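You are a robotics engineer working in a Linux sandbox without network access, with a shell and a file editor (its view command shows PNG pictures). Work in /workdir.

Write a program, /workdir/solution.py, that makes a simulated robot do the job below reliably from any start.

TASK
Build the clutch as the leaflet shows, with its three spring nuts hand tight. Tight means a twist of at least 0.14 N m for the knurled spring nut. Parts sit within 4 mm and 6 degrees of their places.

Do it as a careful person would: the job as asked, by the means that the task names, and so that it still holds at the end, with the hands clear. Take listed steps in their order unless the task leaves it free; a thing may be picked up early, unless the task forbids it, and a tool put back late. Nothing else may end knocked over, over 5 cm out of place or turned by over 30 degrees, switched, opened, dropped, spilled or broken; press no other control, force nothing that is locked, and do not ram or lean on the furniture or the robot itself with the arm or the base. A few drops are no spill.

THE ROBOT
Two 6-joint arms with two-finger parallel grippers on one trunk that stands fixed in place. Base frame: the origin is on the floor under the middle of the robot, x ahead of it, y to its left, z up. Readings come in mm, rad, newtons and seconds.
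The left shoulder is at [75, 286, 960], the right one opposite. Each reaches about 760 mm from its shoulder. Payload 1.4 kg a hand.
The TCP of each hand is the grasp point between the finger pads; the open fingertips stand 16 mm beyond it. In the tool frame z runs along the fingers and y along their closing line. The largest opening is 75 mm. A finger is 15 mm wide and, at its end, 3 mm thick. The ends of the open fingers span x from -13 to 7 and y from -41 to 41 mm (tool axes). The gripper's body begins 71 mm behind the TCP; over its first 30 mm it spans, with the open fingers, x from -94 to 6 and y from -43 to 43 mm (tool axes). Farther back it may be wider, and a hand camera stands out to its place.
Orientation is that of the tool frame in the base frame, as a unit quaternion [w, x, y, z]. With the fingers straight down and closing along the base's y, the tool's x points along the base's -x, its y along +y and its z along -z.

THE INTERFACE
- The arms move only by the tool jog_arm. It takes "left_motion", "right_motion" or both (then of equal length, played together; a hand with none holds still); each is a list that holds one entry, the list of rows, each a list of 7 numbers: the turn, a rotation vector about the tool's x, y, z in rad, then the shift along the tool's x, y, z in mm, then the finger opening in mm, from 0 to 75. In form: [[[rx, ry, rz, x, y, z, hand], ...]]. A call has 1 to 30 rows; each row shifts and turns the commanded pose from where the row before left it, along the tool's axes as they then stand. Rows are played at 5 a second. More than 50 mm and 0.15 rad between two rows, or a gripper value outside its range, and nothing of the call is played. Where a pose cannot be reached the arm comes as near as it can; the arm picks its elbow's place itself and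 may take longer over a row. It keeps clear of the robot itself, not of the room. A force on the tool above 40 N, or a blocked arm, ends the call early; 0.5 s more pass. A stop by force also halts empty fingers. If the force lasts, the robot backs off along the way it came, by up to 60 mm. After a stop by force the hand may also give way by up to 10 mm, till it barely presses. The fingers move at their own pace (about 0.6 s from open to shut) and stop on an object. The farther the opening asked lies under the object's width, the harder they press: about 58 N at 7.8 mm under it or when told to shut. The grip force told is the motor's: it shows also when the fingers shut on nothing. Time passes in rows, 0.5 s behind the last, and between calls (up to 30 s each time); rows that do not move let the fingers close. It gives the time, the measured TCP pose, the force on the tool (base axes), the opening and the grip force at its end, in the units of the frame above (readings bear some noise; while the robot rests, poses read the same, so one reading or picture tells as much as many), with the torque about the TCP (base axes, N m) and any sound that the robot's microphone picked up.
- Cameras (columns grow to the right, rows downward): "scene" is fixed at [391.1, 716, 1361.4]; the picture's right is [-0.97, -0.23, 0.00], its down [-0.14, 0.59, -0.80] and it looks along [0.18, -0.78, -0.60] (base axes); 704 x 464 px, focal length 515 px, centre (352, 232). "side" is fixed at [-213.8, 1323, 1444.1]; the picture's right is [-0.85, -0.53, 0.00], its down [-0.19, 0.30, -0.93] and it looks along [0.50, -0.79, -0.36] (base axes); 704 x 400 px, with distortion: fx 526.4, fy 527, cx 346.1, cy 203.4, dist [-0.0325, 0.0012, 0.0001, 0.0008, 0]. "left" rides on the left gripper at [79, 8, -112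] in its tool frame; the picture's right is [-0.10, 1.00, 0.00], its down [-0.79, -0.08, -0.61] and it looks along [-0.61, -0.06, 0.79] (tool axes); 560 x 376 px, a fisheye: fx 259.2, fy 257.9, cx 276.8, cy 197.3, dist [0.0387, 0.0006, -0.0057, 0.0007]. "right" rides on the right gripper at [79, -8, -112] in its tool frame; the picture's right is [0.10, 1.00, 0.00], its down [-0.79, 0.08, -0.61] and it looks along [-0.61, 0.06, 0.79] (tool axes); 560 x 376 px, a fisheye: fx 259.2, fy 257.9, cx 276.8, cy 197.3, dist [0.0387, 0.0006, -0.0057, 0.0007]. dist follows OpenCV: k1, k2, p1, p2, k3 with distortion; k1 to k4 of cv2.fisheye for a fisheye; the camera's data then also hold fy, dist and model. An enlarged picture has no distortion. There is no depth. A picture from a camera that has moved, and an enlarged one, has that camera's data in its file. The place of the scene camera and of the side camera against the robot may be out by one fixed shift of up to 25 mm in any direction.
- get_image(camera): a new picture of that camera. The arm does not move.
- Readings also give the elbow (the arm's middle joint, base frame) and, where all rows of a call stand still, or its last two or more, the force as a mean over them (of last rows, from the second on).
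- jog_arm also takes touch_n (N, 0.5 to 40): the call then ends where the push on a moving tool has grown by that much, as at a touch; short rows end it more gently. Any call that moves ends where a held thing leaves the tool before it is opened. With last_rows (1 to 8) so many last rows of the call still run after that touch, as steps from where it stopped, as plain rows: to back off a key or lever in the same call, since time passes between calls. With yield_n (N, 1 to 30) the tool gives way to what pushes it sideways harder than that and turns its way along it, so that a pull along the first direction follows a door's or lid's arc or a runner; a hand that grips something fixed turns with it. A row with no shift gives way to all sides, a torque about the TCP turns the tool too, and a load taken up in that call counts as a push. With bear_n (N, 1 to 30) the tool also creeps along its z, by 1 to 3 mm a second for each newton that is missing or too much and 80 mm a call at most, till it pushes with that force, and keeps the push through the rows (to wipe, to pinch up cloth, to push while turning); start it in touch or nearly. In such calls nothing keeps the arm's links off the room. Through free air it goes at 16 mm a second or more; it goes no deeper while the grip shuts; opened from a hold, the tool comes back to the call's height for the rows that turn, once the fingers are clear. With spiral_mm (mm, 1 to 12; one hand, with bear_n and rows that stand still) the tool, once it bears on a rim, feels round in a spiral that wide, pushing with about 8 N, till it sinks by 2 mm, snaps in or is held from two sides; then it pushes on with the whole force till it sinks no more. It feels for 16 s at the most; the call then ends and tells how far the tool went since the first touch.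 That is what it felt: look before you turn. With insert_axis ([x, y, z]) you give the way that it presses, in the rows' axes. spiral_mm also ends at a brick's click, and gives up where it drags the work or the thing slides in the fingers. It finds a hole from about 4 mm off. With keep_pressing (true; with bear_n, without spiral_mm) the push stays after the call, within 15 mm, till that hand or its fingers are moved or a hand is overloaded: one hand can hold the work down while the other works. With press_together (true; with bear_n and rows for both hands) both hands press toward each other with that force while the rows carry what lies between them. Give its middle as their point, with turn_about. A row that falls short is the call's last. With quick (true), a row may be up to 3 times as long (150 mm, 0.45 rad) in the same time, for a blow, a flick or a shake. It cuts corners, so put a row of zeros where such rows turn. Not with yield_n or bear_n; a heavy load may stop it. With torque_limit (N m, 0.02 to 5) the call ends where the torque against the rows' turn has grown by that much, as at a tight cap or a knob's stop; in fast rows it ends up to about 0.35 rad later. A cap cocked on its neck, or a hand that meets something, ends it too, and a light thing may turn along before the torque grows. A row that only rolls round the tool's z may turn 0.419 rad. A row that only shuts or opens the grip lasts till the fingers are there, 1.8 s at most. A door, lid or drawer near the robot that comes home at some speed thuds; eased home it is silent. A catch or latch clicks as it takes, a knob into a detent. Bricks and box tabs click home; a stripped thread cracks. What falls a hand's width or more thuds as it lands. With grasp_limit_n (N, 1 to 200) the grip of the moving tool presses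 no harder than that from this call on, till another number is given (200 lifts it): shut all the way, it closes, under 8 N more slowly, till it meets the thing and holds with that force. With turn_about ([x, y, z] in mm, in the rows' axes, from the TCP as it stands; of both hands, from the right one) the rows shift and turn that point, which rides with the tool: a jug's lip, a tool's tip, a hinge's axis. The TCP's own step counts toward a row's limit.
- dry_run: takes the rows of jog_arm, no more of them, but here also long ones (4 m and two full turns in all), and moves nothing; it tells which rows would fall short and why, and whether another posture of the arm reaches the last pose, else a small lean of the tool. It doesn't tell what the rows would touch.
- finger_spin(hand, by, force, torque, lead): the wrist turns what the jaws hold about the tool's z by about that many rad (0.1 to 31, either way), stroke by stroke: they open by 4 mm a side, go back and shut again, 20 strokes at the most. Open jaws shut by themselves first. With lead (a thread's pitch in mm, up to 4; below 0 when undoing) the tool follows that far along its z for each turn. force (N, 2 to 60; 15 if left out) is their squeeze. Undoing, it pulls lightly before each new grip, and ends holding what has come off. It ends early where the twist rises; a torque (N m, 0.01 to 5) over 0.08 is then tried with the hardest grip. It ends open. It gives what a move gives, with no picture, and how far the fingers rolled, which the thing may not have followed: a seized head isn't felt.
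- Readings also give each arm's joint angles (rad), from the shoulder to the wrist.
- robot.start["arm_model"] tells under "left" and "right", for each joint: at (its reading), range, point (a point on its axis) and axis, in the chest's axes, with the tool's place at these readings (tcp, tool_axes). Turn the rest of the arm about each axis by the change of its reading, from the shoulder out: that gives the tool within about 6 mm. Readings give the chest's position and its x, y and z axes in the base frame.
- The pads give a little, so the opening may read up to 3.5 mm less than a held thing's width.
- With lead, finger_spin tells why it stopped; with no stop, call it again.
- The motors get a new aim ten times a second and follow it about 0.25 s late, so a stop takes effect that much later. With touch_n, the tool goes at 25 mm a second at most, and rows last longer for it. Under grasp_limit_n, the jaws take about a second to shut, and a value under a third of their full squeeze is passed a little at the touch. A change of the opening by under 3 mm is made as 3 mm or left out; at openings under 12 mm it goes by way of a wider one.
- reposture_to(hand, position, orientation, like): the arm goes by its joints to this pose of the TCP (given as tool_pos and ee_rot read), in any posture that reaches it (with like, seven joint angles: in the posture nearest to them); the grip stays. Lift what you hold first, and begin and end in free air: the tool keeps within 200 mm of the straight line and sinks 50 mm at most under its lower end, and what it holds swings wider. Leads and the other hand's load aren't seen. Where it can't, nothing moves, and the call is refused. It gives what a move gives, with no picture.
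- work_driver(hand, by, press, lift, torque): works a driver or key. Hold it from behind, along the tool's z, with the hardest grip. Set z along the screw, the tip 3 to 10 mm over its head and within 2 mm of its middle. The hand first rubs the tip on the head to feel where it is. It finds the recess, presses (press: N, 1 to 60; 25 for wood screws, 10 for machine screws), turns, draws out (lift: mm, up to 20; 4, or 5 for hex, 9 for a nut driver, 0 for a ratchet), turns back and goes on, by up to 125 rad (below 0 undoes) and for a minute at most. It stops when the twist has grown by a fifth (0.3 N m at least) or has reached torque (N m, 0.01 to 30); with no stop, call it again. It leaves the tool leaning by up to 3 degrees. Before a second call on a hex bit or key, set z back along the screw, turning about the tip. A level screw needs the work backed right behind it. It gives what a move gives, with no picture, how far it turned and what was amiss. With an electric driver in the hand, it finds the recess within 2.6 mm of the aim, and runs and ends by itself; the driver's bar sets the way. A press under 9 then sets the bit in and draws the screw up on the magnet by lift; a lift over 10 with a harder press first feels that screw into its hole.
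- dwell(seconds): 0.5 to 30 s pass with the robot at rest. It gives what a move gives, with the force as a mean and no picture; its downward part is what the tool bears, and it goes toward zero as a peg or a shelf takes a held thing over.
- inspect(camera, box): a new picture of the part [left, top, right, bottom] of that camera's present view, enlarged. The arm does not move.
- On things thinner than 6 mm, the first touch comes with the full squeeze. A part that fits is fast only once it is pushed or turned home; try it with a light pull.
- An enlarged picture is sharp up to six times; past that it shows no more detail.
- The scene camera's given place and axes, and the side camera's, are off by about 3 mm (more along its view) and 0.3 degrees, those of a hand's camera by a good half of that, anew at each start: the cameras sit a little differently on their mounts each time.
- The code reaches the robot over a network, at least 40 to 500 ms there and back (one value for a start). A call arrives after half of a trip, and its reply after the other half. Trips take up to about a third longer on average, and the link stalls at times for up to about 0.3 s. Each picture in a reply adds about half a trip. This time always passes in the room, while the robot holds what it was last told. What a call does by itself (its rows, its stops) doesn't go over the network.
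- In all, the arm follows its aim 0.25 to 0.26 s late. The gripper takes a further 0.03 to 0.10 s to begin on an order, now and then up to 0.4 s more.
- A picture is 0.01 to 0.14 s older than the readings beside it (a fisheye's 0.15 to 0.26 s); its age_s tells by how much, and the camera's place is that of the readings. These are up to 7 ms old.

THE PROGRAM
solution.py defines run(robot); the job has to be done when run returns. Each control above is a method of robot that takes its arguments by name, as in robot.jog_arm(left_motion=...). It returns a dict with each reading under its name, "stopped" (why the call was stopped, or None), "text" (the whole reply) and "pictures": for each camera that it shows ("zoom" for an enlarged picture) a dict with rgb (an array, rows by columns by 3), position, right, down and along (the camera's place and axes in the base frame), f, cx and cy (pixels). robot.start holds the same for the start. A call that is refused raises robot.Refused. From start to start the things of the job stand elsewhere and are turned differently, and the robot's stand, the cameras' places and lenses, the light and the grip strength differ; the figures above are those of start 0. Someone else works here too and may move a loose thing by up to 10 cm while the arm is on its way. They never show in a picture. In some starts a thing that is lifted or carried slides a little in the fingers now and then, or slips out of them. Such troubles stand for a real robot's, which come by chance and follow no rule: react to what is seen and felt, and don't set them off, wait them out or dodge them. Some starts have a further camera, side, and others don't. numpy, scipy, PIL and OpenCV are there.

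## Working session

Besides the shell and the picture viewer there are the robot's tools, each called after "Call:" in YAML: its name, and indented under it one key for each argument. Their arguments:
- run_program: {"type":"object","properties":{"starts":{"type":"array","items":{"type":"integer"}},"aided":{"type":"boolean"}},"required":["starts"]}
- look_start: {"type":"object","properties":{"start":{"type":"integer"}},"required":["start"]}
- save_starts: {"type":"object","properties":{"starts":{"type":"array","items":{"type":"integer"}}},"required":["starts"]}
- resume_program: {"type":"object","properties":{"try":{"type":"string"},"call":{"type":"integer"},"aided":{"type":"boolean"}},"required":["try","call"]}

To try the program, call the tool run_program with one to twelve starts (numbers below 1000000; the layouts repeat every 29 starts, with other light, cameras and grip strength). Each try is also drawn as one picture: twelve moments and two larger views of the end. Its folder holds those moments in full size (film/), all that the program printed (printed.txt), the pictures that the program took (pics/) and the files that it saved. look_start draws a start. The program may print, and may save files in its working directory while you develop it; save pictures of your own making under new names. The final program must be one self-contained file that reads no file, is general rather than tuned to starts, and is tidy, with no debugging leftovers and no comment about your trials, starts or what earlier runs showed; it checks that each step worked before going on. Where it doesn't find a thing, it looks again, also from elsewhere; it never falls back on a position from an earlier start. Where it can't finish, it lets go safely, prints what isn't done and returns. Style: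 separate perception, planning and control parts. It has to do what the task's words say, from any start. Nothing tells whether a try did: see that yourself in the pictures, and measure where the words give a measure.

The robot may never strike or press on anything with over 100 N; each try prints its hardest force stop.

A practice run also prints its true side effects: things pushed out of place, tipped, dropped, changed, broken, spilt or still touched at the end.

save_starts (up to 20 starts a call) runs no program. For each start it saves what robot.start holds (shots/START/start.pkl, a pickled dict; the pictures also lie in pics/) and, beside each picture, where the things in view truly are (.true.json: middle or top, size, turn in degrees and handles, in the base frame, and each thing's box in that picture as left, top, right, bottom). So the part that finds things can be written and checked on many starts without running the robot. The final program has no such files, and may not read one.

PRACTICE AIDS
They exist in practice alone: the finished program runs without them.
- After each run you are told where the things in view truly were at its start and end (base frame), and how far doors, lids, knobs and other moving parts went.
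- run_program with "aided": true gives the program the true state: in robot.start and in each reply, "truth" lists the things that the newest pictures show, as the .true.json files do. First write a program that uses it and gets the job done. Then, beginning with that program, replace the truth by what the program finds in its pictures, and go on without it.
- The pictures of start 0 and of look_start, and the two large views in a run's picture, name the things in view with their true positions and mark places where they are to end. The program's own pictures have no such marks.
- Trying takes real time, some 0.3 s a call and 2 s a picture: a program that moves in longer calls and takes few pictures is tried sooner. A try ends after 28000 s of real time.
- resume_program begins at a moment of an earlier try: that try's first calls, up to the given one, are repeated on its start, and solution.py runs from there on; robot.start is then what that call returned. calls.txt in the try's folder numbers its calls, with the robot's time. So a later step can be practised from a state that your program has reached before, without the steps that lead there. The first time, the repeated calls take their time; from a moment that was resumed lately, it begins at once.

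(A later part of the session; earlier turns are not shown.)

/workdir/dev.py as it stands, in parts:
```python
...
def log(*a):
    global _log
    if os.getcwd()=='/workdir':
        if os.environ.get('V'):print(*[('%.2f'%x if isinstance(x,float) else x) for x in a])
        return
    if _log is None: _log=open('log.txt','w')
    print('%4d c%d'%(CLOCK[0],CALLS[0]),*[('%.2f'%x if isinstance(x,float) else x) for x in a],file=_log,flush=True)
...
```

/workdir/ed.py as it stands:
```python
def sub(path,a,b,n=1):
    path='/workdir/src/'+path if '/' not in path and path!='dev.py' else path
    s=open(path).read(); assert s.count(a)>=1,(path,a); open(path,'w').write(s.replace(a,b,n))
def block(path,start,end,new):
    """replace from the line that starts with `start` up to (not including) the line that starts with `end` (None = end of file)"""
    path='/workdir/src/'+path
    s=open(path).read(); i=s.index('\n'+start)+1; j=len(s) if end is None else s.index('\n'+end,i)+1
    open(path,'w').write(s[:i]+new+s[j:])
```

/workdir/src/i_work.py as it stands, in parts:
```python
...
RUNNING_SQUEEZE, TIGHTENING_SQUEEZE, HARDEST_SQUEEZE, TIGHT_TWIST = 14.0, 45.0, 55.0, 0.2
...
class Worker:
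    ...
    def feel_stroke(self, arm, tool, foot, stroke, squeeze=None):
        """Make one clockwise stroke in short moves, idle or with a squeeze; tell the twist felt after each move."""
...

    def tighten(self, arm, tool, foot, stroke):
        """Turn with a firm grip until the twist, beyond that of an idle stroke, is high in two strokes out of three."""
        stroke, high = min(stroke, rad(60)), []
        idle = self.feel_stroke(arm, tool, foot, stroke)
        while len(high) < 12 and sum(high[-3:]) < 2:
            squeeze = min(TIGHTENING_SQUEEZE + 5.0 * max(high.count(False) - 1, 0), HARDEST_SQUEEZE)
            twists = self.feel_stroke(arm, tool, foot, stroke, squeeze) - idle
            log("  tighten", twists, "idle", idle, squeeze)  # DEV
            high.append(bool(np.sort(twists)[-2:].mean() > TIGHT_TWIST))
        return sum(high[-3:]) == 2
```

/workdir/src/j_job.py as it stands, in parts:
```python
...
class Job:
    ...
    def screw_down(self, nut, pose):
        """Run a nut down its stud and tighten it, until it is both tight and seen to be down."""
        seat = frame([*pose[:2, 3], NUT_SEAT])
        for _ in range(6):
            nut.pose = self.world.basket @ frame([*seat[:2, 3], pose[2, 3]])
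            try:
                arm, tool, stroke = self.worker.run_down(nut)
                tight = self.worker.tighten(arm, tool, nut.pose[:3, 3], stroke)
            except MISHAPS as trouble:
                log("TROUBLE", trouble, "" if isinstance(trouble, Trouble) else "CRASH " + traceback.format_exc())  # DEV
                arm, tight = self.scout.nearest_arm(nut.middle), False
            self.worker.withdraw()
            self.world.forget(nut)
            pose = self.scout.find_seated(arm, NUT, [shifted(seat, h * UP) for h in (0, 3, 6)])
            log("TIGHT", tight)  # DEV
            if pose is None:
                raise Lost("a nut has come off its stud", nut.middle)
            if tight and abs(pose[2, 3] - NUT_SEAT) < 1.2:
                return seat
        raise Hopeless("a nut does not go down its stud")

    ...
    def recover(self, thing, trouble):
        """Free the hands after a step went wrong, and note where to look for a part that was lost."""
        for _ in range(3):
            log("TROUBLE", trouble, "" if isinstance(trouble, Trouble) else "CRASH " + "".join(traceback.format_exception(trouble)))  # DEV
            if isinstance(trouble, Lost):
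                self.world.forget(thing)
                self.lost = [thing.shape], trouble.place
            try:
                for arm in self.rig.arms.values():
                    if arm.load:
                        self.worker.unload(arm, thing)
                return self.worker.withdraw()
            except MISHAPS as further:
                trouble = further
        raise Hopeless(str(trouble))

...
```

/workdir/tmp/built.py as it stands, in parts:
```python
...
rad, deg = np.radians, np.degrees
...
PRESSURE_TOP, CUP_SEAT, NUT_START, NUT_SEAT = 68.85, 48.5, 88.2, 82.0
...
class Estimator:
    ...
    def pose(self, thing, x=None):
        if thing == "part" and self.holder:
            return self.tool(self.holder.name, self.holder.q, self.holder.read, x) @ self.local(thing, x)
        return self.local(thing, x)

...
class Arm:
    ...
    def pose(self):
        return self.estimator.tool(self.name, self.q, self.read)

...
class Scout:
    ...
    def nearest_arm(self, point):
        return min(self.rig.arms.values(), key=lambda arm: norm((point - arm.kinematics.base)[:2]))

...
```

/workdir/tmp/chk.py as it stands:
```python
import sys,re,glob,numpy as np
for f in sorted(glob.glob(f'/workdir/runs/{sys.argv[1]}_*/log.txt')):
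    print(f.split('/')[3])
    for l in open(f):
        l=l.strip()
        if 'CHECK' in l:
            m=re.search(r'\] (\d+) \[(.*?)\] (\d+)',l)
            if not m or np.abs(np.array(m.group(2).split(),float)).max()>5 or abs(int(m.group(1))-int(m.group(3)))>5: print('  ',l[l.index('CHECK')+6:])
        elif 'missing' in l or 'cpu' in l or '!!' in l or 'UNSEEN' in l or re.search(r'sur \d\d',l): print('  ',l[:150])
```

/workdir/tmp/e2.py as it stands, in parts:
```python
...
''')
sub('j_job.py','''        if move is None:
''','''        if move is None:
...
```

View /workdir/tmp/m.png

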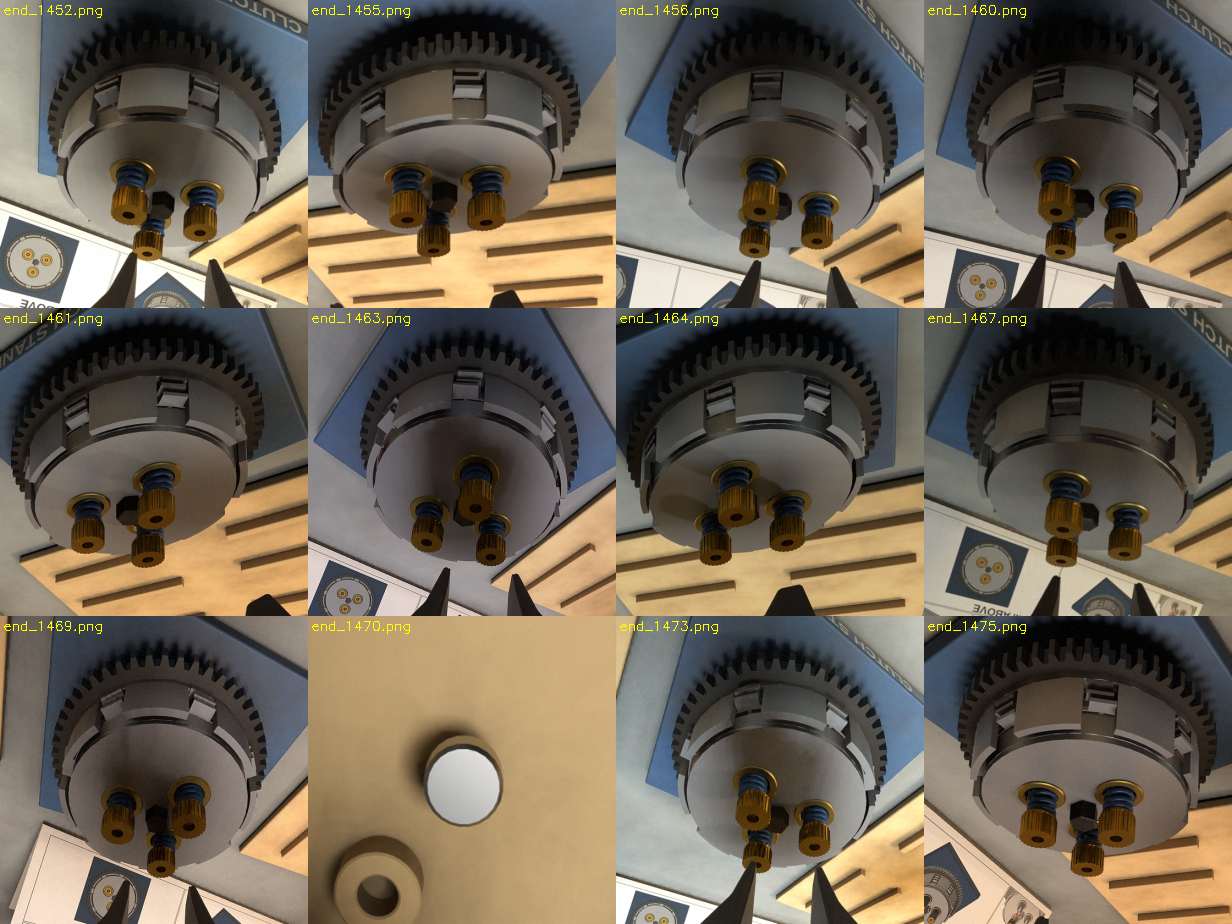

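```bash
cd /workdir && cat > tmp/e3.py <<'E'
from ed import *
block('i_work.py','    def tighten(',None,'''    def tighten(self, arm, tool, foot, stroke):
        """Turn with a firm grip until the twist, beyond that of an idle stroke, is high in two strokes out of three.

        Tell the twist that both of them reached."""
        stroke, peaks, reached = min(stroke, rad(60)), [], 0.0
        idle = self.feel_stroke(arm, tool, foot, stroke)
        while len(peaks) < 12 and reached <= TIGHT_TWIST:
            weak = sum(peak <= TIGHT_TWIST for peak in peaks)
            squeeze = min(TIGHTENING_SQUEEZE + 5.0 * max(weak - 1, 0), HARDEST_SQUEEZE)
            twists = self.feel_stroke(arm, tool, foot, stroke, squeeze) - idle
            log("  tighten", twists, "idle", idle, squeeze)  # DEV
            peaks.append(float(np.sort(twists)[-2:].mean()))
            reached = sorted([0.0, *peaks[-3:]])[-2]
        return reached
''')
sub('j_job.py','tight = self.worker.tighten(','twist = self.worker.tighten(')
sub('j_job.py','''                arm, tight = self.scout.nearest_arm(nut.middle), False
''','''                print(f"Trying again, as {trouble}.")
                arm, twist = self.scout.nearest_arm(nut.middle), 0.0
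''')
sub('j_job.py','log("TIGHT", tight)','log("TIGHT", twist > TIGHT_TWIST, twist)')
sub('j_job.py','''            if tight and abs(pose[2, 3] - NUT_SEAT) < 1.2:
''','''            if twist > TIGHT_TWIST and abs(pose[2, 3] - NUT_SEAT) < 1.2:
                print(f"A nut is down and tight at {twist:.2f} N m.")
''')
sub('j_job.py','''            if isinstance(trouble, Lost):
''','''            print(f"Trying again, as {trouble}.")
            if isinstance(trouble, Lost):
''')
E
PYTHONPATH=. python3 tmp/e3.py; python3 chk.py | grep -v ' top '; python3 build.py; cp solution.py bak/solution_v5.py; cp -r src bak/v6; cp tmp/built.py solution.py; diff bak/solution_v5.py solution.py | grep -c '^[<>]'; awk 'length>125' solution.py | wc -l
```

```text
LEFTOVER 215                 k[k] = keep(points[k], margin)
LEFTOVER 310     def keep(points, margin):
UNUSED arg hides eye
UNUSED arg hides eye
2989 lines; longest 125 ; over 125: 0
73
0
```

Call:
run_program:
  starts: [1470,2031,2032,2033,2034,2044,2047,2049,2051,2055,2056,2057]

```text
start 1470: the program ran to its end; ended at 3072 s after 2436 calls; force stops 0; side effects: none; picture: runs/035_start1470/film.png
truly, at the start (base frame, mm): clutch basket middle [595.0, 60.0, 786.0], turned -81.0 degrees; friction plate middle [470.0, 240.0, 760.0], turned -90.0 degrees; steel plate middle [470.0, 390.0, 759.0], turned -90.0 degrees; friction plate middle [620.0, 390.0, 760.0], turned -90.0 degrees; steel plate middle [620.0, 240.0, 759.0], turned -90.0 degrees; friction plate middle [620.0, -140.0, 760.0], turned -90.0 degrees; clutch lifter middle [443.0, -303.0, 759.0], turned 59.0 degrees; pressure plate middle [625.0, -316.0, 770.0], turned -165.0 degrees; spring cup middle [444.0, -43.0, 751.0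], turned -179.0 degrees; clutch spring middle [376.0, -219.0, 748.0], turned -88.0 degrees; spring cup middle [489.0, -192.0, 760.0], turned 43.0 degrees; clutch spring middle [516.0, -306.0, 765.0], turned 31.0 degrees; spring cup middle [510.0, -235.0, 760.0], turned -90.0 degrees; clutch spring middle [468.0, -249.0, 765.0], turned 22.0 degrees; knurled spring nut middle [503.0, -59.0, 749.0], turned -180.0 degrees; knurled spring nut middle [430.0, -175.0, 755.0], turned -90.0 degrees
truly, at the end (base frame, mm): clutch basket middle [589.0, 66.0, 786.0], turned -77.0 degrees; friction plate middle [589.0, 66.0, 789.0], turned -77.0 degrees; steel plate middle [589.0, 68.0, 786.0], turned 165.0 degrees; friction plate middle [589.0, 66.0, 784.0], turned -167.0 degrees; steel plate middle [590.0, 65.0, 791.0], turned -48.0 degrees; friction plate middle [589.0, 67.0, 794.0], turned -122.0 degrees; clutch lifter middle [589.0, 66.0, 794.0], turned 136.0 degrees; pressure plate middle [587.0, 66.0, 808.0], turned 178.0 degrees; spring cup middle [379.0, -55.0, 751.0], turned -60.0 degrees; clutch spring middle [376.0, -219.0, 748.0], turned -88.0 degrees; spring cup middle [610.0, 74.0, 820.0], turned 95.0 degrees; clutch spring middle [516.0, -306.0, 765.0], turned 31.0 degrees; spring cup middle [441.0, -285.0, 760.0], turned -98.0 degrees; clutch spring middle [468.0, -249.0, 765.0], turned 22.0 degrees; knurled spring nut middle [503.0, -59.0, 749.0], turned 180.0 degrees; knurled spring nut middle [430.0, -175.0, 755.0], turned -90.0 degrees
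Trying again, as the part in the hand cannot be lined up.
Trying again, as the spring cup had to be laid down.
Trying again, as the part in the hand cannot be lined up.
Trying again, as the part in the hand cannot be lined up.
Trying again, as the part in the hand cannot be lined up.
Trying again, as the part in the hand cannot be lined up.
Trying again, as the part in the hand cannot be lined up.
Trying again, as the part in the hand cannot be seen.
Trying again, as the spring cup had to be laid down.
Trying again, as the part in the hand cannot be lined up.
Trying again, as the left arm was stopped.
Trying again, as the spring cup is no longer where it was.
Trying again, as the part in the hand cannot be lined up.
Trying again, as the spring cup slipped out of the left hand.
Trying again, as the part in the hand cannot be seen.
Trying again, as the spring cup does not go in.
Trying again, as the spring cup is not seen over the basket.
Trying again, as the spring cup does not go in.
Trying again, as the part in the hand cannot be seen.
Not done, as the spring cup could not be fitted. Not fitted: 3 x spring cup, 3 x clutch spring, 3 x knurled spring nut

start 2031: the program ran to its end; ended at 2172 s after 1275 calls; force stops 0; side effects: none; picture: runs/035_start2031/film.png
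truly, at the start (base frame, mm): clutch basket middle [593.0, -15.0, 786.0], turned 83.0 degrees; friction plate middle [452.0, 199.0, 760.0], turned -91.0 degrees; steel plate middle [456.0, 349.0, 759.0], turned -91.0 degrees; friction plate middle [606.0, 345.0, 760.0], turned -91.0 degrees; steel plate middle [602.0, 195.0, 759.0], turned -91.0 degrees; friction plate middle [620.0, -190.0, 760.0], turned -90.0 degrees; clutch lifter middle [486.0, -275.0, 759.0], turned -14.0 degrees; pressure plate middle [649.0, -342.0, 767.0], turned -56.0 degrees; spring cup middle [510.0, -165.0, 760.0], turned -90.0 degrees; clutch spring middle [468.0, -98.0, 748.0], turned 180.0 degrees; spring cup middle [510.0, -225.0, 760.0], turned -90.0 degrees; clutch spring middle [402.0, -290.0, 765.0], turned 107.0 degrees; spring cup middle [531.0, -289.0, 760.0], turned -177.0 degrees; clutch spring middle [511.0, -396.0, 765.0], turned 71.0 degrees; knurled spring nut middle [405.0, -159.0, 755.0], turned 37.0 degrees; knurled spring nut middle [418.0, -222.0, 755.0], turned -123.0 degrees
truly, at the end (base frame, mm): clutch basket middle [593.0, -15.0, 786.0], turned 83.0 degrees; friction plate middle [593.0, -14.0, 788.0], turned -142.0 degrees; steel plate middle [594.0, -15.0, 786.0], turned 179.0 degrees; friction plate middle [593.0, -15.0, 783.0], turned 172.0 degrees; steel plate middle [593.0, -15.0, 791.0], turned -61.0 degrees; friction plate middle [594.0, -16.0, 793.0], turned -97.0 degrees; clutch lifter middle [593.0, -15.0, 794.0], turned -30.0 degrees; pressure plate middle [594.0, -16.0, 807.0], turned -37.0 degrees; spring cup middle [570.0, -13.0, 800.0], turned -78.0 degrees; clutch spring middle [608.0, 5.0, 806.0], turned 43.0 degrees; spring cup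 middle [603.0, -38.0, 799.0], turned -50.0 degrees; clutch spring middle [569.0, -14.0, 806.0], turned 144.0 degrees; spring cup middle [608.0, 4.0, 799.0], turned -148.0 degrees; clutch spring middle [603.0, -38.0, 806.0], turned 97.0 degrees; knurled spring nut middle [569.0, -12.0, 829.0], turned 13.0 degrees; knurled spring nut middle [607.0, 4.0, 828.0], turned 129.0 degrees
A nut is down and tight at 0.31 N m.
A nut is down and tight at 0.23 N m.
A nut is down and tight at 0.23 N m.

start 2032: the program ran to its end; ended at 1892 s after 1145 calls; force stops 0; side effects: none; picture: runs/035_start2032/film.png
truly, at the start (base frame, mm): clutch basket middle [558.0, -1.0, 786.0], turned -74.0 degrees; friction plate middle [475.0, 190.0, 760.0], turned -89.0 degrees; steel plate middle [473.0, 340.0, 759.0], turned -89.0 degrees; friction plate middle [623.0, 342.0, 760.0], turned -89.0 degrees; steel plate middle [625.0, 192.0, 759.0], turned -89.0 degrees; friction plate middle [620.0, -190.0, 760.0], turned -90.0 degrees; clutch lifter middle [522.0, -347.0, 759.0], turned -39.0 degrees; pressure plate middle [620.0, -340.0, 770.0], turned -90.0 degrees; spring cup middle [414.0, -184.0, 760.0], turned -64.0 degrees; clutch spring middle [457.0, -175.0, 765.0], turned 125.0 degrees; spring cup middle [499.0, -215.0, 760.0], turned -157.0 degrees; clutch spring middle [433.0, -389.0, 765.0], turned 91.0 degrees; spring cup middle [533.0, -390.0, 760.0], turned 154.0 degrees; clutch spring middle [533.0, -278.0, 765.0], turned -80.0 degrees; knurled spring nut middle [416.0, -128.0, 755.0], turned 31.0 degrees; knurled spring nut middle [406.0, -355.0, 755.0], turned -61.0 degrees
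truly, at the end (base frame, mm): clutch basket middle [558.0, -1.0, 786.0], turned -74.0 degrees; friction plate middle [558.0, -2.0, 788.0], turned -74.0 degrees; steel plate middle [557.0, -2.0, 786.0], turned 166.0 degrees; friction plate middle [557.0, -1.0, 783.0], turned 150.0 degrees; steel plate middle [558.0, -2.0, 791.0], turned -61.0 degrees; friction plate middle [557.0, -1.0, 793.0], turned -119.0 degrees; clutch lifter middle [558.0, -1.0, 794.0], turned 47.0 degrees; pressure plate middle [558.0, -1.0, 807.0], turned -75.0 degrees; spring cup middle [580.0, 6.0, 800.0], turned -47.0 degrees; clutch spring middle [579.0, 6.0, 806.0], turned 122.0 degrees; spring cup middle [540.0, 15.0, 799.0], turned -174.0 degrees; clutch spring middle [539.0, 15.0, 806.0], turned 146.0 degrees; spring cup middle [552.0, -25.0, 799.0], turned -162.0 degrees; clutch spring middle [551.0, -25.0, 806.0], turned -54.0 degrees; knurled spring nut middle [552.0, -24.0, 828.0], turned -110.0 degrees; knurled spring nut middle [540.0, 16.0, 828.0], turned -108.0 degrees
Trying again, as the spring cup is no longer where it was.
A nut is down and tight at 0.25 N m.
A nut is down and tight at 0.25 N m.
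A nut is down and tight at 0.23 N m.

start 2033: the program ran to its end; ended at 1967 s after 1259 calls; force stops 0; side effects: none; picture: runs/035_start2033/film.png
truly, at the start (base frame, mm): clutch basket middle [584.0, -8.0, 786.0], turned -82.0 degrees; friction plate middle [448.0, 175.0, 760.0], turned -90.0 degrees; steel plate middle [447.0, 325.0, 759.0], turned -90.0 degrees; friction plate middle [597.0, 326.0, 760.0], turned -90.0 degrees; steel plate middle [598.0, 176.0, 759.0], turned -90.0 degrees; friction plate middle [625.0, -193.0, 760.0], turned -87.0 degrees; clutch lifter middle [461.0, -338.0, 759.0], turned 54.0 degrees; pressure plate middle [658.0, -397.0, 766.0], turned -115.0 degrees; spring cup middle [503.0, -139.0, 760.0], turned 14.0 degrees; clutch spring middle [391.0, -355.0, 756.0], turned 114.0 degrees; spring cup middle [542.0, -355.0, 760.0], turned 85.0 degrees; clutch spring middle [447.0, -236.0, 765.0], turned -3.0 degrees; spring cup middle [524.0, -281.0, 760.0], turned 29.0 degrees; clutch spring middle [594.0, -290.0, 765.0], turned 128.0 degrees; knurled spring nut middle [434.0, -177.0, 755.0], turned -87.0 degrees; knurled spring nut middle [535.0, -213.0, 755.0], turned -143.0 degrees
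truly, at the end (base frame, mm): clutch basket middle [584.0, -8.0, 786.0], turned -82.0 degrees; friction plate middle [584.0, -9.0, 788.0], turned -37.0 degrees; steel plate middle [583.0, -9.0, 786.0], turned -167.0 degrees; friction plate middle [584.0, -9.0, 783.0], turned -172.0 degrees; steel plate middle [585.0, -10.0, 791.0], turned -56.0 degrees; friction plate middle [584.0, -9.0, 793.0], turned -128.0 degrees; clutch lifter middle [583.0, -9.0, 794.0], turned 137.0 degrees; pressure plate middle [583.0, -8.0, 807.0], turned -83.0 degrees; spring cup middle [607.0, -5.0, 800.0], turned 23.0 degrees; clutch spring middle [569.0, 11.0, 806.0], turned 153.0 degrees; spring cup middle [574.0, -31.0, 799.0], turned 118.0 degrees; clutch spring middle [574.0, -31.0, 806.0], turned 0.0 degrees; spring cup middle [568.0, 11.0, 799.0], turned 30.0 degrees; clutch spring middle [606.0, -4.0, 806.0], turned 149.0 degrees; knurled spring nut middle [607.0, -5.0, 828.0], turned -130.0 degrees; knurled spring nut middle [569.0, 11.0, 828.0], turned 144.0 degrees
A nut is down and tight at 0.27 N m.
A nut is down and tight at 0.31 N m.
A nut is down and tight at 0.20 N m.

start 2034: the program ran to its end; ended at 2977 s after 1841 calls; force stops 0; side effects: none; picture: runs/035_start2034/film.png
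truly, at the start (base frame, mm): clutch basket middle [665.0, 45.0, 786.0], turned -82.0 degrees; friction plate middle [524.0, 228.0, 760.0], turned -89.0 degrees; steel plate middle [521.0, 378.0, 759.0], turned -89.0 degrees; friction plate middle [671.0, 381.0, 760.0], turned -89.0 degrees; steel plate middle [674.0, 231.0, 759.0], turned -89.0 degrees; friction plate middle [670.0, -140.0, 760.0], turned -90.0 degrees; clutch lifter middle [558.0, -274.0, 759.0], turned -108.0 degrees; pressure plate middle [696.0, -321.0, 766.0], turned 65.0 degrees; spring cup middle [488.0, -49.0, 751.0], turned 9.0 degrees; clutch spring middle [433.0, -134.0, 748.0], turned 90.0 degrees; spring cup middle [485.0, -161.0, 760.0], turned -5.0 degrees; clutch spring middle [541.0, -167.0, 765.0], turned 154.0 degrees; spring cup middle [452.0, -318.0, 760.0], turned -28.0 degrees; clutch spring middle [585.0, -350.0, 765.0], turned 155.0 degrees; knurled spring nut middle [553.0, -126.0, 755.0], turned 119.0 degrees; knurled spring nut middle [537.0, -342.0, 755.0], turned 172.0 degrees
truly, at the end (base frame, mm): clutch basket middle [663.0, 44.0, 786.0], turned -85.0 degrees; friction plate middle [663.0, 43.0, 788.0], turned -40.0 degrees; steel plate middle [663.0, 43.0, 786.0], turned 154.0 degrees; friction plate middle [662.0, 45.0, 783.0], turned -175.0 degrees; steel plate middle [662.0, 44.0, 791.0], turned -49.0 degrees; friction plate middle [663.0, 44.0, 793.0], turned 49.0 degrees; clutch lifter middle [663.0, 44.0, 794.0], turned -55.0 degrees; pressure plate middle [663.0, 43.0, 807.0], turned 34.0 degrees; spring cup middle [652.0, 22.0, 799.0], turned 11.0 degrees; clutch spring middle [652.0, 22.0, 806.0], turned 98.0 degrees; spring cup middle [687.0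, 46.0, 800.0], turned 17.0 degrees; clutch spring middle [686.0, 46.0, 806.0], turned 168.0 degrees; spring cup middle [648.0, 63.0, 799.0], turned 11.0 degrees; clutch spring middle [648.0, 63.0, 806.0], turned 173.0 degrees; knurled spring nut middle [687.0, 46.0, 829.0], turned 107.0 degrees; knurled spring nut middle [653.0, 23.0, 828.0], turned -86.0 degrees
Trying again, as the friction plate has met something.
Trying again, as the friction plate has met something.
Trying again, as the fingers did not get around the knurled spring nut.
A nut is down and tight at 0.22 N m.
A nut is down and tight at 0.24 N m.
Trying again, as the knurled spring nut is not in its seat.
Trying again, as the knurled spring nut is no longer where it was.
A nut is down and tight at 0.22 N m.

start 2044: the program ran to its end; ended at 1968 s after 1222 calls; force stops 0; side effects: none; picture: runs/035_start2044/film.png
truly, at the start (base frame, mm): clutch basket middle [531.0, 114.0, 786.0], turned -176.0 degrees; friction plate middle [470.0, 290.0, 760.0], turned -90.0 degrees; steel plate middle [470.0, 440.0, 759.0], turned -90.0 degrees; friction plate middle [620.0, 440.0, 760.0], turned -90.0 degrees; steel plate middle [620.0, 290.0, 759.0], turned -90.0 degrees; friction plate middle [620.0, -70.0, 760.0], turned -83.0 degrees; clutch lifter middle [440.0, -170.0, 759.0], turned 56.0 degrees; pressure plate middle [652.0, -224.0, 770.0], turned -20.0 degrees; spring cup middle [476.0, -46.0, 760.0], turned 178.0 degrees; clutch spring middle [404.0, -29.0, 765.0], turned -156.0 degrees; spring cup middle [441.0, -226.0, 760.0], turned 38.0 degrees; clutch spring middle [527.0, -138.0, 765.0], turned 175.0 degrees; spring cup middle [544.0, -286.0, 760.0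], turned -23.0 degrees; clutch spring middle [529.0, -103.0, 765.0], turned -84.0 degrees; knurled spring nut middle [404.0, -89.0, 755.0], turned 26.0 degrees; knurled spring nut middle [490.0, -168.0, 755.0], turned -161.0 degrees
truly, at the end (base frame, mm): clutch basket middle [531.0, 114.0, 786.0], turned -176.0 degrees; friction plate middle [532.0, 114.0, 788.0], turned -41.0 degrees; steel plate middle [531.0, 114.0, 786.0], turned -176.0 degrees; friction plate middle [531.0, 114.0, 783.0], turned -177.0 degrees; steel plate middle [530.0, 114.0, 791.0], turned -32.0 degrees; friction plate middle [531.0, 115.0, 793.0], turned -86.0 degrees; clutch lifter middle [531.0, 115.0, 794.0], turned 84.0 degrees; pressure plate middle [532.0, 114.0, 807.0], turned 64.0 degrees; spring cup middle [534.0, 90.0, 800.0], turned 170.0 degrees; clutch spring middle [535.0, 91.0, 806.0], turned -159.0 degrees; spring cup middle [551.0, 127.0, 800.0], turned 61.0 degrees; clutch spring middle [551.0, 127.0, 806.0], turned -168.0 degrees; spring cup middle [510.0, 125.0, 799.0], turned -8.0 degrees; clutch spring middle [510.0, 125.0, 806.0], turned -67.0 degrees; knurled spring nut middle [533.0, 90.0, 829.0], turned 4.0 degrees; knurled spring nut middle [551.0, 128.0, 828.0], turned 176.0 degrees
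A nut is down and tight at 0.25 N m.
A nut is down and tight at 0.21 N m.
A nut is down and tight at 0.22 N m.

start 2047: the program ran to its end; ended at 1945 s after 1199 calls; force stops 0; side effects: none; picture: runs/035_start2047/film.png
truly, at the start (base frame, mm): clutch basket middle [624.0, 0.0, 786.0], turned -94.0 degrees; friction plate middle [520.0, 190.0, 760.0], turned -90.0 degrees; steel plate middle [520.0, 340.0, 759.0], turned -90.0 degrees; friction plate middle [670.0, 340.0, 760.0], turned -90.0 degrees; steel plate middle [670.0, 190.0, 759.0], turned -90.0 degrees; friction plate middle [670.0, -190.0, 760.0], turned -90.0 degrees; clutch lifter middle [569.0, -396.0, 759.0], turned 164.0 degrees; pressure plate middle [670.0, -340.0, 770.0], turned -90.0 degrees; spring cup middle [560.0, -165.0, 760.0], turned -90.0 degrees; clutch spring middle [451.0, -148.0, 765.0], turned -122.0 degrees; spring cup middle [502.0, -312.0, 760.0], turned 78.0 degrees; clutch spring middle [489.0, -219.0, 765.0], turned -143.0 degrees; spring cup middle [565.0, -317.0, 760.0], turned 6.0 degrees; clutch spring middle [502.0, -357.0, 765.0], turned 139.0 degrees; knurled spring nut middle [536.0, -111.0, 749.0], turned 179.0 degrees; knurled spring nut middle [464.0, -353.0, 755.0], turned -82.0 degrees
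truly, at the end (base frame, mm): clutch basket middle [624.0, 0.0, 786.0], turned -94.0 degrees; friction plate middle [625.0, -1.0, 788.0], turned -50.0 degrees; steel plate middle [624.0, -2.0, 786.0], turned 157.0 degrees; friction plate middle [624.0, -1.0, 783.0], turned 175.0 degrees; steel plate middle [624.0, -1.0, 791.0], turned -70.0 degrees; friction plate middle [624.0, -1.0, 793.0], turned -50.0 degrees; clutch lifter middle [623.0, 0.0, 794.0], turned -132.0 degrees; pressure plate middle [624.0, -2.0, 807.0], turned -94.0 degrees; spring cup middle [648.0, -3.0, 800.0], turned -77.0 degrees; clutch spring middle [648.0, -2.0, 806.0], turned -95.0 degrees; spring cup middle [613.0, 20.0, 799.0], turned 128.0 degrees; clutch spring middle [612.0, 21.0, 806.0], turned -131.0 degrees; spring cup middle [611.0, -22.0, 799.0], turned 31.0 degrees; clutch spring middle [611.0, -22.0, 806.0], turned 158.0 degrees; knurled spring nut middle [610.0, -20.0, 828.0], turned -126.0 degrees; knurled spring nut middle [613.0, 21.0, 828.0], turned -151.0 degrees
A nut is down and tight at 0.23 N m.
A nut is down and tight at 0.23 N m.
A nut is down and tight at 0.30 N m.

start 2049: the program ran to its end; ended at 1980 s after 1198 calls; force stops 0; side effects: none; picture: runs/035_start2049/film.png
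truly, at the start (base frame, mm): clutch basket middle [560.0, -118.0, 786.0], turned -176.0 degrees; friction plate middle [395.0, 61.0, 760.0], turned -88.0 degrees; steel plate middle [389.0, 211.0, 759.0], turned -88.0 degrees; friction plate middle [539.0, 217.0, 760.0], turned -88.0 degrees; steel plate middle [545.0, 67.0, 759.0], turned -88.0 degrees; friction plate middle [552.0, -295.0, 760.0], turned -91.0 degrees; clutch lifter middle [423.0, -497.0, 759.0], turned 136.0 degrees; pressure plate middle [540.0, -469.0, 768.0], turned 5.0 degrees; spring cup middle [400.0, -210.0, 751.0], turned -159.0 degrees; clutch spring middle [429.0, -263.0, 765.0], turned 168.0 degrees; spring cup middle [361.0, -429.0, 760.0], turned 130.0 degrees; clutch spring middle [403.0, -425.0, 765.0], turned -74.0 degrees; spring cup middle [415.0, -338.0, 760.0], turned 60.0 degrees; clutch spring middle [401.0, -387.0, 765.0], turned -91.0 degrees; knurled spring nut middle [363.0, -267.0, 755.0], turned -91.0 degrees; knurled spring nut middle [359.0, -309.0, 755.0], turned 95.0 degrees
truly, at the end (base frame, mm): clutch basket middle [560.0, -118.0, 786.0], turned -176.0 degrees; friction plate middle [560.0, -118.0, 788.0], turned -132.0 degrees; steel plate middle [560.0, -119.0, 786.0], turned -129.0 degrees; friction plate middle [560.0, -119.0, 783.0], turned -41.0 degrees; steel plate middle [561.0, -118.0, 791.0], turned -141.0 degrees; friction plate middle [560.0, -119.0, 793.0], turned -131.0 degrees; clutch lifter middle [561.0, -119.0, 794.0], turned 139.0 degrees; pressure plate middle [560.0, -118.0, 807.0], turned 62.0 degrees; spring cup middle [562.0, -142.0, 800.0], turned -128.0 degrees; clutch spring middle [562.0, -141.0, 806.0], turned 169.0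 degrees; spring cup middle [539.0, -107.0, 799.0], turned 159.0 degrees; clutch spring middle [538.0, -107.0, 806.0], turned -69.0 degrees; spring cup middle [580.0, -105.0, 800.0], turned 90.0 degrees; clutch spring middle [581.0, -104.0, 806.0], turned -59.0 degrees; knurled spring nut middle [562.0, -142.0, 829.0], turned -78.0 degrees; knurled spring nut middle [539.0, -108.0, 828.0], turned 43.0 degrees
Trying again, as the friction plate is not in its seat.
A nut is down and tight at 0.23 N m.
A nut is down and tight at 0.22 N m.
A nut is down and tight at 0.23 N m.

start 2051: the program ran to its end; ended at 2249 s after 1356 calls; force stops 0; side effects: none; picture: runs/035_start2051/film.png
truly, at the start (base frame, mm): clutch basket middle [638.0, -22.0, 786.0], turned -93.0 degrees; friction plate middle [472.0, 193.0, 760.0], turned -88.0 degrees; steel plate middle [466.0, 343.0, 759.0], turned -88.0 degrees; friction plate middle [616.0, 349.0, 760.0], turned -88.0 degrees; steel plate middle [622.0, 200.0, 759.0], turned -88.0 degrees; friction plate middle [620.0, -190.0, 760.0], turned -90.0 degrees; clutch lifter middle [424.0, -261.0, 759.0], turned 41.0 degrees; pressure plate middle [638.0, -357.0, 769.0], turned -29.0 degrees; spring cup middle [429.0, -124.0, 760.0], turned 159.0 degrees; clutch spring middle [419.0, -167.0, 765.0], turned 128.0 degrees; spring cup middle [528.0, -328.0, 760.0], turned -102.0 degrees; clutch spring middle [500.0, -378.0, 765.0], turned -14.0 degrees; spring cup middle [510.0, -285.0, 760.0], turned -90.0 degrees; clutch spring middle [452.0, -319.0, 765.0], turned -173.0 degrees; knurled spring nut middle [392.0, -301.0, 751.0], turned 126.0 degrees; knurled spring nut middle [473.0, -273.0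, 755.0], turned -100.0 degrees
truly, at the end (base frame, mm): clutch basket middle [637.0, -22.0, 786.0], turned -90.0 degrees; friction plate middle [636.0, -23.0, 788.0], turned -179.0 degrees; steel plate middle [635.0, -23.0, 786.0], turned 149.0 degrees; friction plate middle [637.0, -23.0, 783.0], turned 179.0 degrees; steel plate middle [636.0, -23.0, 791.0], turned -66.0 degrees; friction plate middle [636.0, -23.0, 793.0], turned -91.0 degrees; clutch lifter middle [636.0, -22.0, 794.0], turned 102.0 degrees; pressure plate middle [636.0, -22.0, 807.0], turned 29.0 degrees; spring cup middle [660.0, -22.0, 800.0], turned 168.0 degrees; clutch spring middle [659.0, -21.0, 806.0], turned 132.0 degrees; spring cup middle [624.0, -43.0, 799.0], turned -69.0 degrees; clutch spring middle [623.0, -1.0, 806.0], turned -10.0 degrees; spring cup middle [624.0, -1.0, 799.0], turned -82.0 degrees; clutch spring middle [624.0, -43.0, 806.0], turned -133.0 degrees; knurled spring nut middle [624.0, -43.0, 828.0], turned -17.0 degrees; knurled spring nut middle [661.0, -22.0, 829.0], turned -141.0 degrees
Trying again, as the friction plate has not gone home.
A nut is down and tight at 0.20 N m.
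A nut is down and tight at 0.30 N m.
Trying again, as the knurled spring nut moved as the fingers came down.
A nut is down and tight at 0.24 N m.

start 2055: the program ran to its end; ended at 1140 s after 632 calls; force stops 0; side effects: none; picture: runs/035_start2055/film.png
truly, at the start (base frame, mm): clutch basket middle [648.0, -47.0, 786.0], turned 105.0 degrees; friction plate middle [520.0, 140.0, 760.0], turned -90.0 degrees; steel plate middle [520.0, 290.0, 759.0], turned -90.0 degrees; friction plate middle [670.0, 290.0, 760.0], turned -90.0 degrees; steel plate middle [670.0, 140.0, 759.0], turned -90.0 degrees; friction plate middle [670.0, -240.0, 760.0], turned -90.0 degrees; clutch lifter middle [520.0, -420.0, 759.0], turned -90.0 degrees; pressure plate middle [646.0, -361.0, 766.0], turned 177.0 degrees; spring cup middle [421.0, -318.0, 751.0], turned 95.0 degrees; clutch spring middle [511.0, -190.0, 765.0], turned 89.0 degrees; spring cup middle [476.0, -400.0, 760.0], turned -159.0 degrees; clutch spring middle [495.0, -268.0, 765.0], turned 141.0 degrees; spring cup middle [537.0, -296.0, 760.0], turned -32.0 degrees; clutch spring middle [520.0, -335.0, 765.0], turned -90.0 degrees; knurled spring nut middle [462.0, -231.0, 755.0], turned 178.0 degrees; knurled spring nut middle [536.0, -373.0, 755.0], turned 24.0 degrees
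truly, at the end (base frame, mm): clutch basket middle [648.0, -47.0, 786.0], turned 105.0 degrees; friction plate middle [649.0, -47.0, 789.0], turned -120.0 degrees; steel plate middle [649.0, -47.0, 786.0], turned -27.0 degrees; friction plate middle [648.0, -46.0, 784.0], turned -75.0 degrees; steel plate middle [648.0, -48.0, 791.0], turned -63.0 degrees; friction plate middle [648.0, -47.0, 794.0], turned -120.0 degrees; clutch lifter middle [453.0, -371.0, 774.0], turned 143.0 degrees; pressure plate middle [611.0, -354.0, 774.0], turned -153.0 degrees; spring cup middle [419.0, -319.0, 751.0], turned 96.0 degrees; clutch spring middle [510.0, -115.0, 748.0], turned 150.0 degrees; spring cup middle [478.0, -414.0, 777.0], turned 29.0 degrees; clutch spring middle [476.0, -228.0, 774.0], turned 140.0 degrees; spring cup middle [505.0, -301.0, 775.0], turned -23.0 degrees; clutch spring middle [462.0, -285.0, 775.0], turned -24.0 degrees; knurled spring nut middle [428.0, -251.0, 779.0], turned -141.0 degrees; knurled spring nut middle [497.0, -404.0, 774.0], turned 10.0 degrees
Trying again, as the grip on the clutch lifter failed.
Trying again, as the clutch lifter slipped out of the right hand.
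Not done, as no clutch lifter was found. Not fitted: 1 x clutch lifter, 1 x pressure plate, 3 x spring cup, 3 x clutch spring, 3 x knurled spring nut

start 2056: the program ran to its end; ended at 2741 s after 2107 calls; force stops 0; side effects: none; picture: runs/035_start2056/film.png
truly, at the start (base frame, mm): clutch basket middle [566.0, -2.0, 786.0], turned -90.0 degrees; friction plate middle [451.0, 187.0, 760.0], turned -89.0 degrees; steel plate middle [448.0, 337.0, 759.0], turned -89.0 degrees; friction plate middle [598.0, 340.0, 760.0], turned -89.0 degrees; steel plate middle [601.0, 190.0, 759.0], turned -89.0 degrees; friction plate middle [620.0, -190.0, 760.0], turned -90.0 degrees; clutch lifter middle [479.0, -326.0, 759.0], turned -30.0 degrees; pressure plate middle [615.0, -372.0, 770.0], turned -39.0 degrees; spring cup middle [406.0, -175.0, 760.0], turned -52.0 degrees; clutch spring middle [458.0, -125.0, 765.0], turned -79.0 degrees; spring cup middle [484.0, -387.0, 760.0], turned -138.0 degrees; clutch spring middle [408.0, -227.0, 765.0], turned -39.0 degrees; spring cup middle [510.0, -285.0, 760.0], turned -90.0 degrees; clutch spring middle [505.0, -206.0, 765.0], turned -112.0 degrees; knurled spring nut middle [423.0, -112.0, 751.0], turned -114.0 degrees; knurled spring nut middle [436.0, -330.0, 755.0], turned -34.0 degrees
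truly, at the end (base frame, mm): clutch basket middle [549.0, -10.0, 786.0], turned -82.0 degrees; friction plate middle [549.0, -9.0, 789.0], turned -38.0 degrees; steel plate middle [549.0, -10.0, 786.0], turned -152.0 degrees; friction plate middle [549.0, -10.0, 784.0], turned -172.0 degrees; steel plate middle [549.0, -10.0, 791.0], turned -56.0 degrees; friction plate middle [549.0, -10.0, 794.0], turned -128.0 degrees; clutch lifter middle [549.0, -10.0, 794.0], turned 54.0 degrees; pressure plate middle [550.0, -10.0, 808.0], turned 43.0 degrees; spring cup middle [533.0, 9.0, 800.0], turned 70.0 degrees; clutch spring middle [458.0, -125.0, 765.0], turned -79.0 degrees; spring cup middle [572.0, -5.0, 801.0], turned -116.0 degrees; clutch spring middle [408.0, -227.0, 765.0], turned -39.0 degrees; spring cup middle [535.0, 9.0, 822.0], turned 0.0 degrees; clutch spring middle [505.0, -206.0, 765.0], turned -112.0 degrees; knurled spring nut middle [423.0, -112.0, 751.0], turned -114.0 degrees; knurled spring nut middle [436.0, -330.0, 755.0], turned -34.0 degrees
Trying again, as the spring cup does not go in.
Trying again, as the spring cup does not go in.
Trying again, as the spring cup has not gone home.
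Trying again, as the spring cup does not go in.
Trying again, as the spring cup slipped out of the left hand.
Trying again, as the spring cup does not go in.
Trying again, as the spring cup does not go in.
Trying again, as the spring cup does not go in.
Trying again, as the spring cup slipped out of the right hand.
Not done, as no spring cup was found. Not fitted: 2 x spring cup, 3 x clutch spring, 3 x knurled spring nut

start 2057: the program ran to its end; ended at 1959 s after 1208 calls; force stops 0; side effects: none; picture: runs/035_start2057/film.png
truly, at the start (base frame, mm): clutch basket middle [599.0, 7.0, 786.0], turned 107.0 degrees; friction plate middle [470.0, 190.0, 760.0], turned -90.0 degrees; steel plate middle [470.0, 340.0, 759.0], turned -90.0 degrees; friction plate middle [620.0, 340.0, 760.0], turned -90.0 degrees; steel plate middle [620.0, 190.0, 759.0], turned -90.0 degrees; friction plate middle [620.0, -190.0, 760.0], turned -90.0 degrees; clutch lifter middle [443.0, -368.0, 759.0], turned -155.0 degrees; pressure plate middle [644.0, -370.0, 766.0], turned -116.0 degrees; spring cup middle [519.0, -136.0, 760.0], turned -143.0 degrees; clutch spring middle [376.0, -266.0, 748.0], turned 90.0 degrees; spring cup middle [510.0, -225.0, 760.0], turned -90.0 degrees; clutch spring middle [449.0, -262.0, 765.0], turned -47.0 degrees; spring cup middle [456.0, -214.0, 760.0], turned 55.0 degrees; clutch spring middle [531.0, -337.0, 765.0], turned -78.0 degrees; knurled spring nut middle [472.0, -131.0, 755.0], turned 41.0 degrees; knurled spring nut middle [417.0, -306.0, 755.0], turned -69.0 degrees
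truly, at the end (base frame, mm): clutch basket middle [599.0, 7.0, 786.0], turned 107.0 degrees; friction plate middle [599.0, 7.0, 788.0], turned -28.0 degrees; steel plate middle [598.0, 7.0, 786.0], turned 155.0 degrees; friction plate middle [598.0, 7.0, 783.0], turned -163.0 degrees; steel plate middle [598.0, 7.0, 791.0], turned -73.0 degrees; friction plate middle [599.0, 7.0, 793.0], turned -118.0 degrees; clutch lifter middle [599.0, 6.0, 794.0], turned -128.0 degrees; pressure plate middle [599.0, 8.0, 807.0], turned -133.0 degrees; spring cup middle [576.0, 0.0, 799.0], turned -123.0 degrees; clutch spring middle [603.0, 32.0, 806.0], turned 112.0 degrees; spring cup middle [603.0, 31.0, 799.0], turned -45.0 degrees; clutch spring middle [576.0, -1.0, 806.0], turned -25.0 degrees; spring cup middle [616.0, -9.0, 799.0], turned 70.0 degrees; clutch spring middle [616.0, -9.0, 806.0], turned -33.0 degrees; knurled spring nut middle [576.0, 0.0, 829.0], turned 58.0 degrees; knurled spring nut middle [616.0, -10.0, 828.0], turned -144.0 degrees
A nut is down and tight at 0.25 N m.
A nut is down and tight at 0.34 N m.
A nut is down and tight at 0.21 N m.
```

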